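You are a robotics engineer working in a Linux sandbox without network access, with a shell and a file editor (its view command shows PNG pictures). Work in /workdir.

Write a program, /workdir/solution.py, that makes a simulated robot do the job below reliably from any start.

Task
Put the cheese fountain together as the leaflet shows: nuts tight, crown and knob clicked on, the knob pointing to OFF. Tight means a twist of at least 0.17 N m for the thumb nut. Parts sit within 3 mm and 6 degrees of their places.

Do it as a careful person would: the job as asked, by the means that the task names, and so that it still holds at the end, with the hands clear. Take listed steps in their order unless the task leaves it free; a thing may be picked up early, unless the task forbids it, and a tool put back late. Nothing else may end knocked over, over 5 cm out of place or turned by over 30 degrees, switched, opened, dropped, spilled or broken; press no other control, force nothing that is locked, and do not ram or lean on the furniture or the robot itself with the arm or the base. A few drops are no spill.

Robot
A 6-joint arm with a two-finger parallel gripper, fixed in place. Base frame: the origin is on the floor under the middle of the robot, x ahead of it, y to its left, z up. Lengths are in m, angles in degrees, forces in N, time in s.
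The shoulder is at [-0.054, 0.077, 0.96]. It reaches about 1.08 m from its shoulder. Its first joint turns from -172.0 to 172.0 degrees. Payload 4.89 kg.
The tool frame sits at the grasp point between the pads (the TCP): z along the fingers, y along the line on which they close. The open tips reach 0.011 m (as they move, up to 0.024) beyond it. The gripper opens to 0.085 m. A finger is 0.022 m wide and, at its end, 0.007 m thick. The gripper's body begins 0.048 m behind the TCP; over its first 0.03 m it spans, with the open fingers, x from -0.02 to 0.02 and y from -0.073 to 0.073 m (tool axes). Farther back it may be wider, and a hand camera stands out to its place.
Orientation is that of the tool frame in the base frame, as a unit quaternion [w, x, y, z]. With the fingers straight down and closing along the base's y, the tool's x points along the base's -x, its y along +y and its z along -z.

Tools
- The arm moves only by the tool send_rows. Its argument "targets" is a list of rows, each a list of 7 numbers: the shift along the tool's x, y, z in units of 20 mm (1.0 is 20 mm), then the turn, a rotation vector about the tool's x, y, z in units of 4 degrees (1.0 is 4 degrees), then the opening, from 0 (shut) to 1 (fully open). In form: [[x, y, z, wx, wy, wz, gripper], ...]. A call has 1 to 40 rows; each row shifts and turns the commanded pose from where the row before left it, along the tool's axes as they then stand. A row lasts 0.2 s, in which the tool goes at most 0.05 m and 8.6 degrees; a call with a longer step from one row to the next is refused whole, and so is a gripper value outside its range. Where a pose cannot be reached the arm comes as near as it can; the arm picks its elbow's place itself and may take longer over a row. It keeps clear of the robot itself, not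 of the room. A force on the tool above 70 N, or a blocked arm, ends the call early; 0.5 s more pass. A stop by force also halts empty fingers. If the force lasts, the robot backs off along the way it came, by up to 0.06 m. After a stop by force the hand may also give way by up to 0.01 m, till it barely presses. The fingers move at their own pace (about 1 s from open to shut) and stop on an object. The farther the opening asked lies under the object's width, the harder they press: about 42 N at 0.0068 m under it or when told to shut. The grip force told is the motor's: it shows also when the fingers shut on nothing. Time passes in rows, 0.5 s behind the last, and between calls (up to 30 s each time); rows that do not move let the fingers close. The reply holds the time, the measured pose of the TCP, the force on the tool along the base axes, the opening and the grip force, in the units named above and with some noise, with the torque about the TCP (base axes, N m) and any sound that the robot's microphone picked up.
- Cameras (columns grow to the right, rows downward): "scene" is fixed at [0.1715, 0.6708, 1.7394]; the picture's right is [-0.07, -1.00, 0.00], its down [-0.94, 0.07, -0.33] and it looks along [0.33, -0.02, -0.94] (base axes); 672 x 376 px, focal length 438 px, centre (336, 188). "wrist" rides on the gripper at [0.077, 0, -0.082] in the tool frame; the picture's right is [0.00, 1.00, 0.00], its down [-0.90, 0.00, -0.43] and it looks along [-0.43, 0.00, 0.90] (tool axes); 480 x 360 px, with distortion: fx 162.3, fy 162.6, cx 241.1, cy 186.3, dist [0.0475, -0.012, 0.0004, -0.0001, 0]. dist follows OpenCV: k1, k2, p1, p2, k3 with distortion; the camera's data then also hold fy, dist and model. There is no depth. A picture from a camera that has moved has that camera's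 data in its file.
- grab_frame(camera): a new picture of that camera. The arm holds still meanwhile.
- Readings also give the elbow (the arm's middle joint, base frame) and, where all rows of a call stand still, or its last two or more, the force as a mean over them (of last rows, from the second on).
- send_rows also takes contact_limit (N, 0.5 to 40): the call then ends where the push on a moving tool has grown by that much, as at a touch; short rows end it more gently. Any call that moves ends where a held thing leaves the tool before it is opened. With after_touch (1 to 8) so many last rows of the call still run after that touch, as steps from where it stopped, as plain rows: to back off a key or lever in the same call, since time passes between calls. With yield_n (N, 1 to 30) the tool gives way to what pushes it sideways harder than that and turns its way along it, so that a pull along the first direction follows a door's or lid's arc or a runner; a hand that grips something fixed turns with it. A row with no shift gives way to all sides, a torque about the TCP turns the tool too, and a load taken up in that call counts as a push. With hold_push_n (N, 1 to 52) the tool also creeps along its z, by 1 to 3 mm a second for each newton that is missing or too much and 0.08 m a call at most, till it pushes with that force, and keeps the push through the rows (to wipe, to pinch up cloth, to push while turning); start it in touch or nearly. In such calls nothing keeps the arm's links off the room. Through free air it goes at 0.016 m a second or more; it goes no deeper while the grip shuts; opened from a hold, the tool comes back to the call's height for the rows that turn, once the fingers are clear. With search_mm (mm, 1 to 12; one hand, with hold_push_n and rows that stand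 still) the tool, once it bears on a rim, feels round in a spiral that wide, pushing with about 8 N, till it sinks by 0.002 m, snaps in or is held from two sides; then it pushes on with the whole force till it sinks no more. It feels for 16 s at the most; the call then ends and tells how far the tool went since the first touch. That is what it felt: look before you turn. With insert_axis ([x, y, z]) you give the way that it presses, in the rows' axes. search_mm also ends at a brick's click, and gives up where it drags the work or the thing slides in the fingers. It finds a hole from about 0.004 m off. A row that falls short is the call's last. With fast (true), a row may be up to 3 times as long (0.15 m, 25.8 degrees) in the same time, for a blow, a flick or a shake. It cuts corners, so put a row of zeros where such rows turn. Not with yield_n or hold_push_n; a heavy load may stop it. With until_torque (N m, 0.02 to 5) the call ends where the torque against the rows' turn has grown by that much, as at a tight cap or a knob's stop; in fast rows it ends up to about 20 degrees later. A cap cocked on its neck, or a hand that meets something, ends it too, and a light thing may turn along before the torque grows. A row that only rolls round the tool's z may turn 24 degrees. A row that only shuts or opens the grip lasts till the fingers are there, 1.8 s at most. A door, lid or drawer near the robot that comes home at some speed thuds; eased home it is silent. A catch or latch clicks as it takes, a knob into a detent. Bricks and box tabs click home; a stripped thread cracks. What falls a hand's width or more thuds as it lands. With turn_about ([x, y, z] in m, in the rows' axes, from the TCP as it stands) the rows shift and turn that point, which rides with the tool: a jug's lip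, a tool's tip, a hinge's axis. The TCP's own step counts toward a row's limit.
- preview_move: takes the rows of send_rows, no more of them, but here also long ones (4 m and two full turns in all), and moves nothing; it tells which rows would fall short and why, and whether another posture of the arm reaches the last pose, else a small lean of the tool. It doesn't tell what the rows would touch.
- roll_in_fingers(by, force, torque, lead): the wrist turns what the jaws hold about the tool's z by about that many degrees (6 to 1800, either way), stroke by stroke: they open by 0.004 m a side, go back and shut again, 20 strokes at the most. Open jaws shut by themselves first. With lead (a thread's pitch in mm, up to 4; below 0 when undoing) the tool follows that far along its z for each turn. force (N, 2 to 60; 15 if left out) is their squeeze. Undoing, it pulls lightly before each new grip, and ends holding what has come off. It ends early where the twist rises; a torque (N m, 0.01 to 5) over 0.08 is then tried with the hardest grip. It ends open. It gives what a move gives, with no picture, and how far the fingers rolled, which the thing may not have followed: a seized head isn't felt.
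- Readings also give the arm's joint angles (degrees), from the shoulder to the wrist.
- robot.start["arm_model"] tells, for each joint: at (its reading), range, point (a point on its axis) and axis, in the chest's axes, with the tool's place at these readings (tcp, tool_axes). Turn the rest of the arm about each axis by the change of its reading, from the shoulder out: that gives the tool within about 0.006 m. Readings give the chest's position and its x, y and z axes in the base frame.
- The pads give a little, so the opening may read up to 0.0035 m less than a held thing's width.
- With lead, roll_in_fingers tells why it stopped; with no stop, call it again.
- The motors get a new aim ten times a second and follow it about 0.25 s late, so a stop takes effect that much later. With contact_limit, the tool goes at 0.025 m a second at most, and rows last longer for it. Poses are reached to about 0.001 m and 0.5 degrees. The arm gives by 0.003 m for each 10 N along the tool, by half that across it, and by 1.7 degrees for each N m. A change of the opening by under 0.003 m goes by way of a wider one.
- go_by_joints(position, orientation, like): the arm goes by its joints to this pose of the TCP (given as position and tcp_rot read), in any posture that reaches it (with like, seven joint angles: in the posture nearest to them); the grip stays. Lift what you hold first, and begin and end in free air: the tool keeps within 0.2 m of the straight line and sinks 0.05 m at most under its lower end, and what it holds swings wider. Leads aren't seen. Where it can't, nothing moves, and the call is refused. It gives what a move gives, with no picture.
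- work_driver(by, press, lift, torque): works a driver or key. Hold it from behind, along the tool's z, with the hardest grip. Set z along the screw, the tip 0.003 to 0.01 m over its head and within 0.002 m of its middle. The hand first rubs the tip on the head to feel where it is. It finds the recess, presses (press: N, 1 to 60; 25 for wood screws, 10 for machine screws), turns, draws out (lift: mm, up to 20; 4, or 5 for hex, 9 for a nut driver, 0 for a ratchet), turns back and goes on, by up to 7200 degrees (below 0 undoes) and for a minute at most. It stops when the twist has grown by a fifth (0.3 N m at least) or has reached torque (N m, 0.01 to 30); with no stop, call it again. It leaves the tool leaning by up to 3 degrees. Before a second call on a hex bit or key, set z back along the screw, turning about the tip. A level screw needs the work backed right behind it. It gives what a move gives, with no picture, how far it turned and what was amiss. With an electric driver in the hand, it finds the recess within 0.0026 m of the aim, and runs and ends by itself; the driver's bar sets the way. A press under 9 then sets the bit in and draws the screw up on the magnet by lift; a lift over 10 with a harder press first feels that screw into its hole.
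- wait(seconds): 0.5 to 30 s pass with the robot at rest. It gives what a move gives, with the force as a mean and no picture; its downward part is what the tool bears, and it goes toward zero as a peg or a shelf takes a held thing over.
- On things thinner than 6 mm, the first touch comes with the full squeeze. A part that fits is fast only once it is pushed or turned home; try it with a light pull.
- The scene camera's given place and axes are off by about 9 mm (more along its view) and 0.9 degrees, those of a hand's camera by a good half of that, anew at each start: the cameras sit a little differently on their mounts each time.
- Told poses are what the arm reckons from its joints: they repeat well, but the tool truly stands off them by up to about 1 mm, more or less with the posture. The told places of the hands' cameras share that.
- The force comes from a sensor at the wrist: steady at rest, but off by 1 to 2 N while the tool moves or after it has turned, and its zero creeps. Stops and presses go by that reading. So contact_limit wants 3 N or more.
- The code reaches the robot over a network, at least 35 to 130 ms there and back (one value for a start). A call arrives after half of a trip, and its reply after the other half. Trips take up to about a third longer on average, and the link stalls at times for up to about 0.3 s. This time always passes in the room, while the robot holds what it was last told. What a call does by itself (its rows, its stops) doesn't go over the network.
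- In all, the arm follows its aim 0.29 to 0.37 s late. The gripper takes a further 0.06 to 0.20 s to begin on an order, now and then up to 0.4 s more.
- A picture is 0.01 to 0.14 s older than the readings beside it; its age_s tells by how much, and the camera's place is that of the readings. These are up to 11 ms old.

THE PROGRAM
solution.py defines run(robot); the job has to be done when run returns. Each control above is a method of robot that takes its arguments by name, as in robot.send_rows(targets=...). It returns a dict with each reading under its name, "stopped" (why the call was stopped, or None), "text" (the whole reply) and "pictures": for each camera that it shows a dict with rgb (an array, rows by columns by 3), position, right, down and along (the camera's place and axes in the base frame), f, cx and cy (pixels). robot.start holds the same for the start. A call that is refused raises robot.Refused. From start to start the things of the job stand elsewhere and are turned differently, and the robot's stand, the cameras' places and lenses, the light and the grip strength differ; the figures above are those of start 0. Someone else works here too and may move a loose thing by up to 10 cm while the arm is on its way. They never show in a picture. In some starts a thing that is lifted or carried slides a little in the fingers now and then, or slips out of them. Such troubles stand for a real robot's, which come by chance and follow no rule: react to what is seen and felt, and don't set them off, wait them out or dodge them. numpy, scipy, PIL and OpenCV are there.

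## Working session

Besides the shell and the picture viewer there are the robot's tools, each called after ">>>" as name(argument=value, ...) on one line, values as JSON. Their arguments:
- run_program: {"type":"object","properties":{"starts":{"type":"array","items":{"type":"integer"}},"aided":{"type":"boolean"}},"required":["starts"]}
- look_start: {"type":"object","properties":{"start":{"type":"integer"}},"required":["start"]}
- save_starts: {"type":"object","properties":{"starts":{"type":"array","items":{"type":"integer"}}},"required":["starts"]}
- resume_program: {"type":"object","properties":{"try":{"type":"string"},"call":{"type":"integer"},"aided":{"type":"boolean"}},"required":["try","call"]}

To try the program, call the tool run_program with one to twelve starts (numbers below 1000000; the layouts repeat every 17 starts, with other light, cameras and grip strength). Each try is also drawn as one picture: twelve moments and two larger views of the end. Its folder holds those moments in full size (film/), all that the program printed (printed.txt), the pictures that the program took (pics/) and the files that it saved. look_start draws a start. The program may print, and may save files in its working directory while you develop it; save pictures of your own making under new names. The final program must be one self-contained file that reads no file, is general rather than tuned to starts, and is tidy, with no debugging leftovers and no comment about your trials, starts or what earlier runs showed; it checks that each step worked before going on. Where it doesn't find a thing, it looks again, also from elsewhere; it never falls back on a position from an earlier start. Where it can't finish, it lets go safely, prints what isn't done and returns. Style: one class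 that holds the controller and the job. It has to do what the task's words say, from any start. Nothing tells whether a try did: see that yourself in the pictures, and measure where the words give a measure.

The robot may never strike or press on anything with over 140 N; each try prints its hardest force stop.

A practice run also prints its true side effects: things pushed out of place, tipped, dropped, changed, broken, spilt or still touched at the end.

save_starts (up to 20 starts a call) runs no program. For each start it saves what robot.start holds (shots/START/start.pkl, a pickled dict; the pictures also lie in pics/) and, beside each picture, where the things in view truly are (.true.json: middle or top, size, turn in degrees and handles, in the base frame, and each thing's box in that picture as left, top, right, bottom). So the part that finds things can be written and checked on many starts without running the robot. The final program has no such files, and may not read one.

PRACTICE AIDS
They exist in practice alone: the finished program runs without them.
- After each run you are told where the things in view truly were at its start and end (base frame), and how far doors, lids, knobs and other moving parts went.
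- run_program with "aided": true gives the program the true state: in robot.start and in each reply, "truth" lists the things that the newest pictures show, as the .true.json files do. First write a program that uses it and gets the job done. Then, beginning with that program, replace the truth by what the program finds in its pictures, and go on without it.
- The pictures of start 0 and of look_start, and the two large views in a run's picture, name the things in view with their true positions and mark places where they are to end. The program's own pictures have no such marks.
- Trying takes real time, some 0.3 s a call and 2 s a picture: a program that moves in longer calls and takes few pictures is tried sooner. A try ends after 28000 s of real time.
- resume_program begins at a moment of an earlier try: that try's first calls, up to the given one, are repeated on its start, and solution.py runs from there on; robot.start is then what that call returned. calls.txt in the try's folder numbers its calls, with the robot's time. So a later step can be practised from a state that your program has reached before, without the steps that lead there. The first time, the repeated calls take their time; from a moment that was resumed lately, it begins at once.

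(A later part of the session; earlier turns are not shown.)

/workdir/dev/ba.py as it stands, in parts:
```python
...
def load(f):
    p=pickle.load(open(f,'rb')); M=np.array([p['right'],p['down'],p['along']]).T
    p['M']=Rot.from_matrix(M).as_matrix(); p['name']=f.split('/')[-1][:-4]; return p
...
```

>>> run_program(starts=[4,5,10], aided=true)

```text
start 4: the program ran to its end; ended at 1668 s after 1176 calls; force stops 0; side effects: fountain nut1 on the floor; picture: runs/017_start4/film.png
truly, at the start (base frame, m): fountain base middle [0.465, 0.741, 0.789], turned -45.0 degrees; auger middle [0.557, 0.481, 0.839], turned -84.0 degrees; fountain tower middle [0.731, 0.685, 0.824], turned -51.0 degrees; large fountain tier middle [0.384, 0.944, 0.758], turned -52.0 degrees; medium fountain tier middle [0.228, 0.828, 0.756], turned -36.0 degrees; small fountain tier middle [0.28, 0.711, 0.755], turned -45.0 degrees; auger bearing middle [0.385, 0.577, 0.757], turned -98.0 degrees; thumb nut middle [0.257, 0.632, 0.751], turned -136.0 degrees; thumb nut middle [0.415, 0.513, 0.751], turned -67.0 degrees; fountain crown middle [0.637, 0.632, 0.753], turned -99.0 degrees; heat knob middle [0.325, 0.608, 0.749], turned -28.0 degrees
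truly, at the end (base frame, m): fountain base middle [0.463, 0.738, 0.789], turned -42.0 degrees; fountain tower middle [0.479, 0.756, 0.894], turned -41.0 degrees; large fountain tier middle [0.479, 0.756, 0.868], turned -16.0 degrees; medium fountain tier middle [0.48, 0.756, 0.908], turned -42.0 degrees; small fountain tier middle [0.479, 0.756, 0.944], turned -56.0 degrees; auger bearing middle [0.48, 0.757, 0.99], turned -97.0 degrees; fountain crown middle [0.479, 0.756, 0.981], turned -86.0 degrees; heat knob middle [0.391, 0.658, 0.789], turned -41.0 degrees; auger rest middle [0.557, 0.481, 0.754], turned -84.0 degrees
nut 1 it slipped out of the fingers
nut 1 it slipped out of the fingers
nut 1 the nut 1 is nowhere to be seen
nut 2 nut 2 does not draw tight on the plate
nut 2 nut 2 does not draw tight on the plate
nut 2 nut 2 does not draw tight on the plate
medium tier the hand met something near the medium tier

start 5: the program ran to its end; ended at 2267 s after 1604 calls; force stops 0; side effects: none; picture: runs/017_start5/film.png
truly, at the start (base frame, m): fountain base middle [0.43, 0.64, 0.789], turned -44.0 degrees; auger middle [0.641, 0.481, 0.839], turned -46.0 degrees; fountain tower middle [0.775, 0.631, 0.824], turned 70.0 degrees; large fountain tier middle [0.331, 0.835, 0.758], turned -45.0 degrees; medium fountain tier middle [0.135, 0.677, 0.756], turned 43.0 degrees; small fountain tier middle [0.245, 0.605, 0.755], turned -45.0 degrees; auger bearing middle [0.558, 0.411, 0.757], turned 126.0 degrees; thumb nut middle [0.364, 0.444, 0.751], turned -11.0 degrees; thumb nut middle [0.611, 0.578, 0.751], turned 146.0 degrees; fountain crown middle [0.522, 0.502, 0.753], turned -27.0 degrees; heat knob middle [0.472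, 0.3, 0.749], turned -40.0 degrees; mini oven timer dial middle [-0.061, 0.899, 1.03], turned to 0.0 degrees (shut 0.0, open 270.0); mini oven temperature dial middle [-0.061, 0.899, 1.166], turned to 0.0 degrees (shut 0.0, open 270.0)
truly, at the end (base frame, m): fountain base middle [0.426, 0.635, 0.789], turned -41.0 degrees; fountain tower middle [0.442, 0.654, 0.894], turned 138.0 degrees; large fountain tier middle [0.442, 0.654, 0.868], turned -15.0 degrees; medium fountain tier middle [0.442, 0.654, 0.908], turned 20.0 degrees; small fountain tier middle [0.372, 0.465, 0.755], turned 174.0 degrees; auger bearing middle [0.442, 0.654, 0.99], turned 138.0 degrees; fountain crown middle [0.442, 0.654, 0.981], turned -22.0 degrees; heat knob middle [0.355, 0.554, 0.789], turned -41.0 degrees; fountain leaflet middle [0.557, 0.874, 0.873], turned -45.0 degrees; auger rest middle [0.641, 0.481, 0.754], turned -46.0 degrees
truly, parts that move: mini oven timer dial turns from 0 (shut) to 270 (open) degrees: 0 at the start, 0 to 0 on the way, 0 at the end; mini oven temperature dial turns from 0 (shut) to 270 (open) degrees: 0 at the start, 0 to 0 on the way, 0 at the end
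nut 1 nut 1 does not draw tight on the plate
nut 1 nut 1 does not draw tight on the plate
nut 1 nut 1 does not draw tight on the plate
nut 2 nut 2 does not draw tight on the plate
nut 2 nut 2 does not draw tight on the plate
nut 2 nut 2 does not draw tight on the plate
small tier it slipped out of the fingers
small tier the small tier is nowhere to be seen
small tier the small tier is nowhere to be seen
knob the knob does not go onto its seat

start 10: the program ran to its end; ended at 2066 s after 1475 calls; force stops 0; side effects: none; picture: runs/017_start10/film.png
truly, at the start (base frame, m): fountain base middle [0.488, 0.746, 0.789], turned -48.0 degrees; auger middle [0.671, 0.615, 0.839], turned -48.0 degrees; fountain tower middle [0.766, 0.714, 0.824], turned -148.0 degrees; large fountain tier middle [0.338, 0.903, 0.758], turned -44.0 degrees; medium fountain tier middle [0.185, 0.812, 0.756], turned -165.0 degrees; small fountain tier middle [0.26, 0.697, 0.755], turned -46.0 degrees; auger bearing middle [0.347, 0.601, 0.757], turned 82.0 degrees; thumb nut middle [0.619, 0.667, 0.751], turned -117.0 degrees; thumb nut middle [0.494, 0.495, 0.751], turned 140.0 degrees; fountain crown middle [0.562, 0.571, 0.753], turned 73.0 degrees; heat knob middle [0.533, 0.448, 0.749], turned 76.0 degrees
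truly, at the end (base frame, m): fountain base middle [0.484, 0.741, 0.789], turned -47.0 degrees; fountain tower middle [0.502, 0.758, 0.894], turned 134.0 degrees; large fountain tier middle [0.503, 0.759, 0.869], turned -54.0 degrees; medium fountain tier middle [0.503, 0.758, 0.909], turned 172.0 degrees; small fountain tier middle [0.503, 0.759, 0.944], turned -57.0 degrees; auger bearing middle [0.503, 0.759, 0.99], turned 84.0 degrees; fountain crown middle [0.502, 0.758, 0.981], turned 86.0 degrees; heat knob middle [0.406, 0.668, 0.789], turned -46.0 degrees; auger rest middle [0.67, 0.615, 0.754], turned -48.0 degrees
truly, parts that move: mini oven timer dial turns from 0 (shut) to 270 (open) degrees: 0 at the start, 0 to 0 on the way, 0 at the end; mini oven temperature dial turns from 0 (shut) to 270 (open) degrees: 0 at the start, 0 to 0 on the way, 0 at the end
nut 1 nut 1 does not draw tight on the plate
nut 1 nut 1 does not draw tight on the plate
nut 1 nut 1 does not draw tight on the plate
nut 2 nut 2 does not draw tight on the plate
nut 2 nut 2 does not draw tight on the plate
nut 2 nut 2 does not draw tight on the plate
bearing the bearing is not where it was
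```

```bash
cd /workdir/dev; cat > S <<'E'
#!/bin/bash
for d in /workdir/runs/$1_*; do echo "-- $(basename $d)"; W=${W:-110} /workdir/dev/L $(basename $d) | grep -E "^(${2:-ERROR|SLID|TWIST|CHECK})"; done
E
chmod +x S; ./S 017
```

```text
-- 017_start10
CHECK auger True 90s [0.4 -0.7 -0.1] t[-0. 0.1] y-30.1
CHECK tower True 128s [-0. -0.1 0.1] t[-0.3 0.1] y0.4
TWIST nut 1 0.03
TWIST nut 1 0.00
TWIST nut 1 0.00
TWIST nut 1 0.01
TWIST nut 1 0.09
TWIST nut 1 -0.01
TWIST nut 1 0.01
ERROR nut 1 nut 1 does not draw tight on the plate
TWIST nut 1 0.00
TWIST nut 1 0.09
TWIST nut 1 0.03
TWIST nut 1 0.03
TWIST nut 1 0.03
TWIST nut 1 0.04
TWIST nut 1 0.02
ERROR nut 1 nut 1 does not draw tight on the plate
TWIST nut 1 0.05
TWIST nut 1 0.04
TWIST nut 1 0.01
TWIST nut 1 0.04
TWIST nut 1 0.00
TWIST nut 1 -0.04
ERROR nut 1 nut 1 does not draw tight on the plate
CHECK nut 1 False 1039s [-0.4 -1.8 0.3] t[0. 0.] y-39.2
TWIST nut 2 -0.00
TWIST nut 2 0.07
TWIST nut 2 -0.01
TWIST nut 2 0.06
TWIST nut 2 0.06
TWIST nut 2 0.01
TWIST nut 2 0.04
ERROR nut 2 nut 2 does not draw tight on the plate
TWIST nut 2 0.00
TWIST nut 2 0.01
TWIST nut 2 0.01
TWIST nut 2 -0.08
TWIST nut 2 0.04
TWIST nut 2 0.01
ERROR nut 2 nut 2 does not draw tight on the plate
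TWIST nut 2 0.05
TWIST nut 2 -0.03
TWIST nut 2 0.01
TWIST nut 2 0.06
TWIST nut 2 -0.02
TWIST nut 2 -0.02
ERROR nut 2 nut 2 does not draw tight on the plate
CHECK nut 2 False 1791s [0.2 -0.4 1.2] t[0. 0.] y-42.9
CHECK large tier True 1828s [0.4 0. -0.3] t[-0. 0.1] y-54.3
CHECK medium tier True 1865s [0.2 -0.3 -0.1] t[-0.1 0.1] y-66.1
CHECK small tier True 1900s [0.3 -0.3 -0.1] t[0.1 0.4] y-53.9
CHECK crown True 1931s [-0.3 -0.1 0.2] t[0.3 0.1] y-30.0
ERROR bearing the bearing is not where it was
CHECK bearing True 2001s [-0.6 -0.3 0.4] t[-0.1 -0.1] y-41.9
CHECK knob True 2059s [-0.9 0.3 0.1] t[-0.5 -0.3] y0.9
-- 017_start4
CHECK auger True 89s [-0.1 0.5 -0.2] t[-0.3 -0.2] y-24.3
CHECK tower True 140s [-0.8 1.1 -0.6] t[-0.1 0.1] y0.4
ERROR nut 1 it slipped out of the fingers
ERROR nut 1 it slipped out of the fingers
ERROR nut 1 the nut 1 is nowhere to be seen
TWIST nut 2 -0.08
TWIST nut 2 0.07
TWIST nut 2 0.20
TWIST nut 2 -0.09
TWIST nut 2 0.20
TWIST nut 2 -0.11
TWIST nut 2 0.17
TWIST nut 2 -0.06
TWIST nut 2 0.23
TWIST nut 2 -0.10
TWIST nut 2 0.21
TWIST nut 2 -0.03
ERROR nut 2 nut 2 does not draw tight on the plate
TWIST nut 2 0.09
TWIST nut 2 0.08
TWIST nut 2 0.01
TWIST nut 2 0.10
TWIST nut 2 0.04
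TWIST nut 2 0.03
TWIST nut 2 0.05
TWIST nut 2 0.04
TWIST nut 2 0.04
ERROR nut 2 nut 2 does not draw tight on the plate
TWIST nut 2 0.02
TWIST nut 2 -0.01
TWIST nut 2 0.07
TWIST nut 2 0.05
TWIST nut 2 -0.02
TWIST nut 2 0.02
TWIST nut 2 0.07
TWIST nut 2 0.00
ERROR nut 2 nut 2 does not draw tight on the plate
CHECK nut 2 False 1421s [1.7 -1.1 -0.7] t[0. -0.] y-48.6
CHECK large tier True 1456s [0.1 0. -0.6] t[-0.2 0.3] y-12.1
ERROR medium tier the hand met something near the medium tier
CHECK medium tier True 1533s [0.6 -0.1 -0.5] t[0.1 0.5] y-53.8
CHECK small tier True 1570s [1.1 0.2 -0.3] t[-0.1 0.3] y-59.8
CHECK crown True 1603s [0. 0.1 -0.1] t[0. 0.3] y-35.8
CHECK bearing True 1632s [-0.4 0.5 0.2] t[-0.1 -0.1] y-47.9
CHECK knob True 1661s [-1.1 0.5 0.3] t[-0.3 -0.2] y-0.3
-- 017_start5
CHECK auger True 90s [-0.2 0.3 0.4] t[-0. -0.2] y-30.2
SLID tower 45 [3.4 0.6 2.6] [1.3 -0.2 1.5]
CHECK tower True 129s [0.3 -0.5 0.2] t[0. 0.] y-180.3
TWIST nut 1 0.08
TWIST nut 1 -0.02
TWIST nut 1 0.05
TWIST nut 1 0.04
TWIST nut 1 0.01
TWIST nut 1 0.00
TWIST nut 1 0.07
TWIST nut 1 -0.00
ERROR nut 1 nut 1 does not draw tight on the plate
TWIST nut 1 0.08
TWIST nut 1 0.06
TWIST nut 1 0.05
TWIST nut 1 -0.02
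TWIST nut 1 -0.01
TWIST nut 1 -0.02
TWIST nut 1 0.06
ERROR nut 1 nut 1 does not draw tight on the plate
TWIST nut 1 0.04
TWIST nut 1 0.01
TWIST nut 1 -0.02
TWIST nut 1 0.02
TWIST nut 1 0.04
TWIST nut 1 -0.01
ERROR nut 1 nut 1 does not draw tight on the plate
CHECK nut 1 False 1128s [0.2 0.7 -0.2] t[-0. -0.] y-43.1
TWIST nut 2 0.00
TWIST nut 2 0.02
TWIST nut 2 0.02
TWIST nut 2 0.01
TWIST nut 2 0.03
TWIST nut 2 0.02
ERROR nut 2 nut 2 does not draw tight on the plate
TWIST nut 2 -0.01
TWIST nut 2 -0.01
TWIST nut 2 -0.00
TWIST nut 2 -0.01
TWIST nut 2 0.06
TWIST nut 2 0.01
TWIST nut 2 -0.02
ERROR nut 2 nut 2 does not draw tight on the plate
TWIST nut 2 -0.02
TWIST nut 2 0.01
TWIST nut 2 0.02
TWIST nut 2 0.01
TWIST nut 2 -0.00
TWIST nut 2 0.02
ERROR nut 2 nut 2 does not draw tight on the plate
CHECK nut 2 False 1862s [-0.2 -0. 1.5] t[-0. -0.] y-48.2
CHECK large tier True 1900s [0.6 0.3 -0.4] t[0. 0.1] y-17.7
CHECK medium tier True 1939s [0.4 -0.3 -0.3] t[-0.1 0.1] y-71.3
ERROR small tier it slipped out of the fingers
ERROR small tier the small tier is nowhere to be seen
ERROR small tier the small tier is nowhere to be seen
CHECK crown True 2056s [-0.1 0.6 0.4] t[0.1 -0.3] y-47.9
CHECK bearing True 2088s [-0.4 0.2 0.4] t[0.3 -0.] y-35.8
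ERROR knob the knob does not go onto its seat
CHECK knob True 2261s [-1.2 0.1 0.8] t[0.1 -0.] y-0.1
```

```bash
cd /workdir/dev && f() { W=170 ./L $1 "LETGO $2" "ERROR $2" | grep -v "twist<" | sed -e 's/<screw_down//; s/<mount//g; s/<run_down//; s/.until_torque.: 0.12//; s/the torque.*//' ; }; f 017_start10 "nut 1" | grep -E "see_nut nut|TWIST|row" | head -24; echo; f 017_start10 "nut 1" | grep -B7 -A8 -m2 TWIST; echo;  f 017_start4 "nut 2" | grep -B6 -m4 TWIST | tail -16
```

```text
 fit see_nut nut [74] [543. 720.2 819.2] t[-0. -0.] y-0.0 s0.53 d [-0.3 -0.3 -0.2]
 fit see_nut nut [83] [542.8 720.1 818.4] t[-0. -0.] y0.0 s0.52 d [-0.2 -0.1 0.]
#87 207s run_down 14 {} [542.8 708.7 847.6] F [-0.5,1.3,1.3] T [-0.36,0.11,0.11] w23.2 g9 row 10: 
TWIST nut 1 0.03
 fit see_nut nut [113] [543.1 720.2 818.] t[-0. -0.] y-0.0 s0.45 d [0.2 0.2 -0.2]
#115 241s run_down 13 {} [550.7 711.5 846.5] F [-0.4,-0.8,-0.4] T [-0.12,0.04,0.08] w23.2 g10 row 5: 
TWIST nut 1 0.00
 fit see_nut nut [141] [543.1 719.8 817.7] t[-0. -0.] y0.0 s0.43 d [0. -0.4 -0.3]
 fit see_nut nut [149] [542.9 720. 817.3] t[-0. -0.] y0.0 s0.51 d [-0.2 0.2 0.4]
#153 312s run_down 14 {} [547.1 709.3 846.2] F [0.1,0.8,1.8] T [-0.3,0.07,0.1] w23.2 g10 row 8: 
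TWIST nut 1 0.00
 fit see_nut nut [179] [542.8 719.8 816.8] t[0. -0.] y0.0 s0.44 d [-0. -0.2 -0.2]
#183 356s run_down 13 {} [536.5 710.1 846.5] F [-2.2,2.1,2.8] T [-0.41,0.17,0.15] w24.9 g15 row 13: 
TWIST nut 1 0.01
 fit see_nut nut [209] [542.7 719.8 816.2] t[-0. -0.] y0.0 s0.43 d [-0.1 -0. -0.3]
 fit see_nut nut [217] [542.3 719.9 815.4] t[-0. -0.] y0.0 s0.52 d [-0.4 0.1 -0.1]
 fit see_nut nut [225] [542.4 719.4 814.3] t[-0. -0.] y-0.0 s0.51 d [0.1 -0.5 -0.2]
 fit see_nut nut [233] [542.5 719.3 813.7] t[-0. -0.] y-0.0 s0.50 d [0. -0.1 0.2]
#237 490s run_down 14 {} [536.6 709.9 841.4] F [0.0,1.9,2.1] T [-0.45,0.11,0.0] w23.2 g10 row 14: 
TWIST nut 1 0.09
TWIST nut 1 -0.01
 fit see_nut nut [286] [542.5 718.6 813.] t[0. -0.] y0.0 s0.45 d [0. -0.7 -0.4]
#288 547s run_down 14 {} [552.7 713.5 842.3] F [0.7,0.5,0.1] T [-0.19,0.09,-0.01] w24.9 g18 row 2: 
TWIST nut 1 0.01

#84 194s regrip 16 [553.4 715.9 847.6] F [0.01,0.82,0.28] T [0.01,-0.15,-0.06] w23.9 g11 
#85 198s run_down 14 {} [537.1 711.1 847.1] F [1.1,4.8,1.5] T [-0.23,0.02,0.05] w23.2 g10 
#86 204s regrip 16 [552.7 716. 847.7] F [0.57,0.43,-0.3] T [0.11,0.03,-0.08] w23.9 g12 
#87 207s run_down 14 {} [542.8 708.7 847.6] F [-0.5,1.3,1.3] T [-0.36,0.11,0.11] w23.2 g9 row 10: 
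#88 212s regrip<draw_tight 13 [553. 716. 847.8] F [1.16,1.62,0.34] T [-0.04,-0.02,0.06] w24.9 g31 
#89 213s draw_tight 4 [550.2 712.1 847.7] F [2.4,4.9,0.0] T [-0.16,0.07,0.06] w24.9 g31 
#100 223s set_opening<draw_tight 1 [550.2 711.7 847.5] F [0.6,1.56,0.85] T [-0.2,0.0,0.11] w32.9 g0 
TWIST nut 1 0.03
#111 233s screw_down 7 [542.2 708.9 848.] F [0.5,1.5,0.9] T [-0.28,0.07,0.11] w32.9 g0 
#112 234s set_opening<see_nut 1 [542.2 709. 847.9] F [0.58,1.42,0.92] T [-0.26,0.09,0.12] w38.0 g0 
 fit see_nut nut [113] [543.1 720.2 818.] t[-0. -0.] y-0.0 s0.45 d [0.2 0.2 -0.2]
#114 240s regrip 13 [553.6 715.6 846.5] F [0.57,0.1,0.22] T [-0.09,-0.06,0.0] w23.2 g10 
#115 241s run_down 13 {} [550.7 711.5 846.5] F [-0.4,-0.8,-0.4] T [-0.12,0.04,0.08] w23.2 g10 row 5: 
#116 245s regrip<draw_tight 8 [552.9 715.9 847.] F [0.23,0.62,-0.18] T [-0.13,0.08,0.12] w24.9 g31 
#117 246s draw_tight 4 [550.2 712.2 846.9] F [-1.5,0.8,0.1] T [-0.05,-0.07,0.17] w24.9 g31 
#128 256s set_opening<draw_tight 1 [550.3 712.2 846.9] F [0.82,0.98,-0.02] T [-0.09,0.09,0.14] w32.9 g0 
TWIST nut 1 0.00
#139 267s screw_down 7 [543. 708.6 848.] F [-0.1,1.3,0.4] T [-0.21,0.0,0.08] w32.9 g0 
#140 268s set_opening<see_nut 1 [543. 708.6 848.] F [-0.09,1.04,0.94] T [-0.19,0.01,0.09] w38.0 g0 
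 fit see_nut nut [141] [543.1 719.8 817.7] t[-0. -0.] y0.0 s0.43 d [0. -0.4 -0.3]
#142 272s regrip 13 [553.7 715.5 847.2] F [0.79,0.89,-0.71] T [0.06,0.1,-0.04] w23.6 g12 
#143 276s run_down 13 {} [536.8 710.2 846.7] F [-2.9,2.5,3.0] T [-0.43,0.05,0.01] w23.2 g12 
#144 281s regrip 17 [553.5 715.5 847.1] F [0.46,1.32,0.86] T [0.01,-0.08,-0.06] w23.9 g12 
#145 285s run_down 14 {} [536.6 710.2 846.6] F [-4.0,-0.2,2.7] T [-0.52,0.12,0.02] w23.2 g10 
#146 290s regrip 17 [553.3 715.8 846.3] F [-0.14,1.31,0.04] T [-0.06,-0.03,-0.03] w23.9 g12 

--
#261 583s run_down 9 {} [426.9 798.2 844.1] F [2.4,1.4,-2.8] T [0.01,0.17,0.14] w24.7 g17 
#262 588s regrip 12 [426.3 789. 843.5] F [-0.2,5.04,0.13] T [0.13,0.03,0.06] w24.4 g14 
#263 589s run_down 9 {} [426.2 789.1 843.6] F [-0.8,0.2,-0.2] T [0.01,0.01,-0.03] w24.4 g14 row 2: 
#264 591s regrip<draw_tight 5 [426.3 789.1 843.6] F [-1.01,5.16,0.47] T [-0.04,0.0,0.08] w24.4 g29 
#265 593s draw_tight 5 [425.6 793. 843.6] F [1.5,6.1,-1.2] T [0.01,0.04,0.44] w24.7 g29 
#276 603s set_opening<draw_tight 1 [425.5 793.1 843.6] F [2.23,-0.12,-1.08] T [0.03,0.18,0.06] w32.8 g0 
TWIST nut 2 0.07
#287 615s regrip<draw_tight 8 [426.2 788.7 843.1] F [-1.33,4.65,0.0] T [0.16,0.13,0.03] w23.7 g29 
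#288 617s draw_tight 5 [424.7 793.4 843.4] F [0.5,7.7,-1.4] T [-0.09,0.19,0.59] w23.7 g29 
#299 627s set_opening<draw_tight 1 [424.6 793.4 843.3] F [1.68,-0.09,-1.4] T [0.01,0.07,0.01] w32.8 g0 
TWIST nut 2 0.20
#310 639s regrip<draw_tight 8 [425.8 788.6 844.] F [-1.23,3.96,0.61] T [0.05,-0.08,-0.01] w24.7 g29 
#311 640s draw_tight 3 [424.3 790.9 843.8] F [-2.5,4.0,0.4] T [0.13,0.22,0.15] w23.9 g28 
#322 650s set_opening<draw_tight 1 [424.2 791. 843.7] F [1.09,0.27,-0.72] T [-0.01,0.07,0.02] w32.8 g0 
TWIST nut 2 -0.09
```

```bash
cd /workdir/dev && python3 - <<'E'
import pickle
for st in (10,4):
    R=pickle.load(open(f'/workdir/runs/017_start{st}/rec.pkl','rb'));n=0
    for f in R['fits']:
        if f[5]=='see_nut':
            c=f[3][0];T=R['truth'][c];n+=1
            if n<17: print(st,c,(f[1]*1000).round(1),'%.2f'%f[4],[(t['centre'],t['yaw']) for t in T if t['name'] in('thumb nut','fountain base') and t['centre'][2]>.78])
E
```

```text
10 74 [543.  720.2 819.2] 0.53 [([0.488, 0.746, 0.789], -48.0), ([0.543, 0.72, 0.83], -85.0)]
10 83 [542.8 720.1 818.4] 0.52 [([0.488, 0.746, 0.789], -48.0), ([0.543, 0.72, 0.829], -8.0)]
10 113 [543.1 720.2 818. ] 0.45 [([0.488, 0.746, 0.789], -48.0), ([0.543, 0.72, 0.829], 179.0)]
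10 141 [543.1 719.8 817.7] 0.43 [([0.488, 0.746, 0.789], -48.0), ([0.543, 0.72, 0.829], 130.0)]
10 149 [542.9 720.  817.3] 0.51 [([0.488, 0.746, 0.789], -48.0), ([0.543, 0.72, 0.828], -143.0)]
10 179 [542.8 719.8 816.8] 0.44 [([0.488, 0.746, 0.789], -48.0), ([0.543, 0.72, 0.827], 63.0)]
10 209 [542.7 719.8 816.2] 0.43 [([0.488, 0.746, 0.789], -48.0), ([0.543, 0.72, 0.827], -160.0)]
10 217 [542.3 719.9 815.4] 0.52 [([0.488, 0.745, 0.789], -48.0), ([0.543, 0.72, 0.826], -90.0)]
10 225 [542.4 719.4 814.3] 0.51 [([0.488, 0.745, 0.789], -49.0), ([0.543, 0.719, 0.825], -8.0)]
10 233 [542.5 719.3 813.7] 0.50 [([0.488, 0.745, 0.789], -49.0), ([0.543, 0.719, 0.824], 82.0)]
10 286 [542.5 718.6 813. ] 0.45 [([0.488, 0.745, 0.789], -49.0), ([0.543, 0.718, 0.824], -116.0)]
10 314 [542.3 718.2 813. ] 0.44 [([0.488, 0.745, 0.789], -49.0), ([0.543, 0.718, 0.824], -116.0)]
10 337 [542.3 718.6 813.2] 0.52 [([0.488, 0.745, 0.789], -49.0), ([0.543, 0.718, 0.824], -116.0)]
10 366 [542.9 717.8 813.1] 0.36 [([0.487, 0.745, 0.789], -50.0), ([0.542, 0.718, 0.824], -117.0)]
10 417 [542.9 717.8 813.3] 0.39 [([0.487, 0.745, 0.789], -50.0), ([0.542, 0.718, 0.824], -117.0)]
10 445 [542.7 717.  813.2] 0.37 [([0.488, 0.744, 0.789], -50.0), ([0.542, 0.718, 0.824], -117.0)]
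4 140 [442.7 796.9 819.6] 0.50 [([0.465, 0.741, 0.789], -45.0), ([0.442, 0.797, 0.83], 175.0)]
4 153 [442.5 795.8 819.1] 0.41 [([0.465, 0.74, 0.789], -45.0), ([0.442, 0.797, 0.829], -98.0)]
4 165 [441.7 795.2 818.2] 0.39 [([0.464, 0.74, 0.789], -44.0), ([0.441, 0.797, 0.828], -14.0)]
4 177 [441.  794.9 817.5] 0.38 [([0.464, 0.74, 0.789], -43.0), ([0.44, 0.796, 0.828], 67.0)]
4 189 [440.4 794.5 816.6] 0.41 [([0.463, 0.739, 0.789], -43.0), ([0.439, 0.796, 0.827], 151.0)]
4 201 [439.9 793.7 815.8] 0.40 [([0.463, 0.739, 0.789], -43.0), ([0.439, 0.795, 0.826], -131.0)]
4 213 [439.1 792.4 814.8] 0.39 [([0.463, 0.739, 0.789], -42.0), ([0.437, 0.794, 0.825], -45.0)]
4 247 [438.2 793.  814.1] 0.43 [([0.462, 0.738, 0.789], -41.0), ([0.436, 0.794, 0.825], 115.0)]
4 259 [437.5 791.8 813.5] 0.31 [([0.462, 0.738, 0.789], -41.0), ([0.436, 0.793, 0.824], -160.0)]
4 335 [438.4 792.9 813.8] 0.38 [([0.462, 0.738, 0.789], -41.0), ([0.437, 0.794, 0.824], 120.0)]
4 386 [438.5 793.  813.8] 0.37 [([0.463, 0.738, 0.789], -42.0), ([0.437, 0.794, 0.824], 120.0)]
4 437 [438.3 792.8 813.6] 0.38 [([0.463, 0.738, 0.789], -42.0), ([0.437, 0.794, 0.824], 120.0)]
4 488 [438.2 792.9 813.6] 0.35 [([0.463, 0.738, 0.789], -42.0), ([0.437, 0.793, 0.824], 119.0)]
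4 539 [438.5 793.  813.7] 0.35 [([0.463, 0.738, 0.789], -42.0), ([0.437, 0.793, 0.824], 119.0)]
4 562 [437.5 793.8 813.7] 0.52 [([0.463, 0.738, 0.789], -42.0), ([0.437, 0.794, 0.824], 119.0)]
4 637 [437.9 793.7 813.9] 0.48 [([0.463, 0.738, 0.789], -42.0), ([0.437, 0.794, 0.824], 118.0)]
```

```bash
cd /workdir/dev && c() { sed -e 's/<mount//g; s/<fetch//; s/ T \[[^]]*\]//; s/t\[-*0. -*0.\] //' | grep -v "TRUE fountain base"; }; W=170 ./L 017_start4 "MARK before nut 1" "ERROR nut 1 the nut" | c | grep -vE "look_round|confirm (cup|[slmkbc])|see_fountain" | uniq | cut -c1-140; echo;  W=170 ./L 017_start5 "MARK before small" "MARK error" | c | tail -12
```

```text
== MARK before nut 1 66
#67 146s travel<pick 15 [409. 502.7 810.7] F [-2.1,-0.4,-0.1] w37.7 g0 
 fit confirm nut [68] [414.9 512.2 741.4] y-0.0 s0.52 d [-0.6 -0.6 -0.1]
 fit confirm nut [68] [414.9 512.2 741.3] y-0.0 s0.52 d [0. 0.1 -0.1]
#69 148s slide<pick 8 {'cl': 4} [408.1 502.1 770.7] F [0.4,0.2,0.4] w37.7 g0 
 fit confirm nut [70] [415. 512.2 741.1] y-0.0 s0.45 d [0.1 -0. -0.2]
 fit confirm nut [68,70] [415.2 512.6 741.] y-0.0 s0.53 d [0.2 0.4 -0.2]
#71 150s slide<pick 2 [408.1 504.1 770.5] F [0.5,0.1,0.3] w37.7 g0 
#72 151s set_opening<pick 2 [409.3 504. 770.5] F [0.6,0.09,0.69] w23.9 g29 
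#73 153s slide<pick 7 [409.3 503.9 800.4] F [0.5,-0.1,-0.8] w23.9 g29 
 fit see_held nut [74] [415.6 512.6 771.1] t[-0.3 -0.3] y0.0 s0.38 d [0.2 0.2 0.3]
#75 156s travel<bring 23 [409.7 505.2 900.3] F [0.9,0.6,-0.8] w0.0 g23 row 7: the held thing left the tool 
ERROR nut 1 it slipped out of the fingers
 TRUE thumb nut [0.257,0.632,0.751] yaw -136.0 tilt 0 [0.74,0.762]
 TRUE thumb nut [0.416,0.513,0.751] yaw -57.0 tilt 0 [0.74,0.762]
== MARK error77 77
#78 157s set_opening<stand_back 1 [409.2 505.1 900.3] F [-0.01,0.34,0.07] w8.1 g0 
#79 160s slide<stand_back 9 {'cl': 15} [409.1 504.9 949.9] F [0.2,-0.1,-0.4] w8.1 g0 
 fit confirm nut [81,83,85,87,89,91,93] [257.5 631. 741.4] y-0.0 s0.49 d [-0.2 -0.2 -0.1]
#94 191s travel<pick 11 [409.1 503.6 810.6] F [0.6,0.0,0.2] w37.7 g0 
 fit confirm nut [95] [415.3 511.5 741.4] y-0.0 s0.53 d [-0.8 -0.8 -0.1]
 fit confirm nut [95] [415.4 511.6 741.3] y-0.0 s0.53 d [0. 0. -0.1]
#96 193s slide<pick 8 {'cl': 4} [408.9 502.4 770.4] F [-0.5,-0.8,-0.1] w37.7 g0 
 fit confirm nut [97] [415.8 512.4 741.2] y-0.0 s0.47 d [0.5 0.8 -0.1]
 fit confirm nut [95,97] [415.7 512.2 741.1] y-0.0 s0.53 d [-0.1 -0.2 -0.1]
#98 195s set_opening<pick 2 [408.8 502.4 770.5] F [-0.86,-0.6,-0.13] w23.1 g29 
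#99 197s slide<pick 7 [408.2 502.4 799.8] F [0.2,-1.1,-1.1] w23.1 g28 
 fit see_held nut [100] [415.4 512.3 770.6] t[-0.2 -0.3] y0.0 s0.37 d [0.2 0.2 0.3]
#101 200s travel<bring 23 [431. 540.2 900.3] F [-0.1,-0.4,-0.2] w0.0 g23 row 10: the held thing left the tool {'heard': 'thud,thud'}
ERROR nut 1 it slipped out of the fingers
 TRUE thumb nut [0.257,0.632,0.751] yaw -136.0 tilt 0 [0.74,0.762]
== MARK error103 103
#104 202s set_opening<stand_back 1 [429.4 540.2 899.8] F [-0.65,-0.34,-0.05] w8.1 g0 
#105 205s slide<stand_back 9 {'cl': 15} [429.3 539.9 950.4] F [-0.5,-0.1,-0.2] w8.1 g0 
 fit confirm nut [107,109,111,113,115,117,119] [257.7 631.1 741.3] y-0.0 s0.49 d [0.2 0. -0.1]
ERROR nut 1 the nut 1 is nowhere to be seen

 fit confirm small tier [1393] [244.7 604.7 740.7] y-0.0 s0.53 d [-0. -0.1 0.1]
#1394 1948s slide<pick 7 {'cl': 4} [244.6 599.6 784.1] F [0.0,-0.3,0.3] w58.8 g0 
 fit confirm small tier [1395] [245. 605.1 740.3] y-0.0 s0.49 d [0.2 0.4 -0.4]
 fit confirm small tier [1393,1395] [244.9 605.1 740.3] y-0.0 s0.52 d [-0. 0. -0.]
#1396 1949s slide<pick 2 [243.9 601.7 785.3] F [0.6,-0.1,0.2] w58.8 g0 
#1397 1952s set_opening<pick 2 [243.9 601.6 785.4] F [0.28,-0.2,0.13] w44.8 g31 
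#1398 1954s slide<pick 7 [243.9 601.8 815.2] F [0.1,0.3,-0.9] w44.4 g31 
 fit see_held small tier [1399] [245.3 604.7 770.] t[-0.1 0.3] y-0.0 s0.63 d [0.3 -0.6 -0.]
#1400 1958s travel<bring 20 [262.7 606.6 1077.3] F [-0.1,-0.9,1.6] w0.0 g26 row 11: the held thing left the tool {'heard': 'thud'}
ERROR small tier it slipped out of the fingers
 TRUE small fountain tier [0.371,0.498,0.771] yaw -175.0 tilt 116 [0.716,0.825]
== MARK error1402 1402
```

```bash
cd /workdir/dev && c() { sed -e 's/<mount//g; s/<fetch//; s/ T \[[^]]*\]//; s/t\[-*0. -*0.\] //' ; }; W=170 ./L 017_start4 "MARK before medium" "MARK error" | c | uniq| cut -c1-140; echo;  W=170 ./L 017_start5 "MARK before knob" "CHECK knob" | c | grep -E "sink|see_fountain|TRUE|heard" | cut -c1-125 | awk 'NR<9 || NR%4==0 || /TRUE|heard/'; W=170 ./L 017_start4 "^#288 " "^#299" | sed 's/.*F/F/' | cut -c1-42 | tr '\n' ' '
```

```text
== MARK before medium tier 1059
#1060 1462s travel<pick 20 [226.8 820.5 827.1] F [-0.9,0.3,0.7] w64.5 g0 
 fit confirm medium tier [1061] [228.1 827. 741.3] y-0.0 s0.54 d [-0.4 -0.1 0.]
 fit confirm medium tier [1061] [228.1 826.9 741.3] y0.0 s0.54 d [-0. -0. 0.]
#1062 1465s slide<pick 7 {'cl': 4} [226.8 820.7 793.6] F [-0.8,0.0,1.1] w64.7 g0 row 7: CONTACT 
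ERROR medium tier the hand met something near the medium tier
 TRUE fountain base [0.463,0.738,0.789] yaw -42.0 tilt 0 [0.74,0.838]
 TRUE medium fountain tier [0.283,0.818,0.756] yaw -37.0 tilt 0 [0.74,0.773]
== MARK error1064 1064

 fit see_fountain base [1484] [442.7 653.8 740.2] y48.8 s0.36 d [0.5 1. -0.1]
 fit see_fountain base [1484] [442.8 653.8 740.2] y48.8 s0.35 d [-0.7 0.7 -0.1]
 fit see_fountain base [1484,1486] [442.5 654.1 740.1] y49.0 s0.44 d [-0.1 0.3 -0.1]
#1489 2114s sink<insert 11 {'cl': 6} [352.3 552.2 824.5] F [0.3,0.3,0.4] w30.0 g32 row 3: CONTACT 
#1492 2117s sink<insert 12 {'cl': 6} [353.3 553.2 824.5] F [0.5,0.2,0.6] w30.0 g32 row 5: CONTACT 
#1494 2119s sink<insert 11 {'cl': 6} [352.4 552.6 824.4] F [-0.5,0.3,0.9] w30.0 g32 row 3: CONTACT 
#1498 2124s sink<insert 12 {'cl': 6} [352.6 553.8 824.4] F [0.3,-0.4,1.0] w30.0 g32 row 4: CONTACT 
#1500 2126s sink<insert 11 {'cl': 6} [351.5 553.5 824.6] F [0.2,0.2,0.7] w30.0 g32 row 4: CONTACT 
#1511 2137s sink<insert 11 {'cl': 6} [352.1 552. 824.4] F [0.3,0.4,0.9] w30.0 g32 row 4: CONTACT 
#1523 2150s sink<insert 11 {'cl': 6} [351.7 555.7 824.] F [0.1,0.0,1.0] w30.0 g32 row 3: CONTACT 
#1534 2161s sink<insert 11 {'cl': 6} [348.4 554.1 824.1] F [0.0,0.7,1.0] w30.0 g32 row 3: CONTACT 
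#1546 2173s sink<insert 11 {'cl': 6} [351.5 553.8 824.1] F [0.1,-0.2,1.3] w30.0 g32 row 3: CONTACT 
#1558 2186s sink<insert 11 {'cl': 6} [353.9 556.7 824.1] F [0.0,0.4,0.9] w30.0 g32 row 3: CONTACT 
 TRUE fountain base [0.426,0.635,0.789] yaw -41.0 tilt 0 [0.74,0.838]
 TRUE heat knob [0.353,0.554,0.806] yaw -36.0 tilt 18 [0.792,0.821]
 fit see_fountain base [1570,1572,1574,1576,1578,1580,1582] [441.8 653. 740.1] y48.8 s0.47 d [-0.7 -1. -0.]
#1598 2256s sink<insert 9 {'cl': 6} [351.7 550.7 808.5] F [0.3,-0.6,0.9] w30.0 g32 row 9: CONTACT {'heard': 'snap'}
 TRUE fountain base [0.426,0.635,0.789] yaw -41.0 tilt 0 [0.74,0.838]
 TRUE heat knob [0.355,0.554,0.789] yaw -41.0 tilt 0 [0.78,0.798]
F [0.5,7.7,-1.4] T [-0.09,0.19,0.59] w23.7 F [-0.72,7.08,-0.98] T [-0.02,0.14,0.44] w F [-0.68,7.48,-1.04] T [-0.2,0.14,0.32] w2 F [-0.63,7.44,-1.43] T [0.25,0.06,0.43] w2 F [-0.58,7.06,-1.24] T [0.03,0.13,0.29] w2 F [-0.92,6.64,-1.44] T [0.21,0.01,0.35] w2 F [-1.21,6.73,-1.44] T [0.17,0.15,0.28] w2 F [-1.32,7.31,-1.29] T [0.19,0.17,0.26] w2 F [-1.25,7.52,-1.28] T [-0.22,0.13,0.24] w F [-1.49,7.17,-1.27] T [0.24,0.12,0.37] w2 F [-1.14,7.12,-1.53] T [0.17,0.13,0.29] w2 F [1.68,-0.09,-1.4] T [0.01,0.07,0.01] w32 
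```

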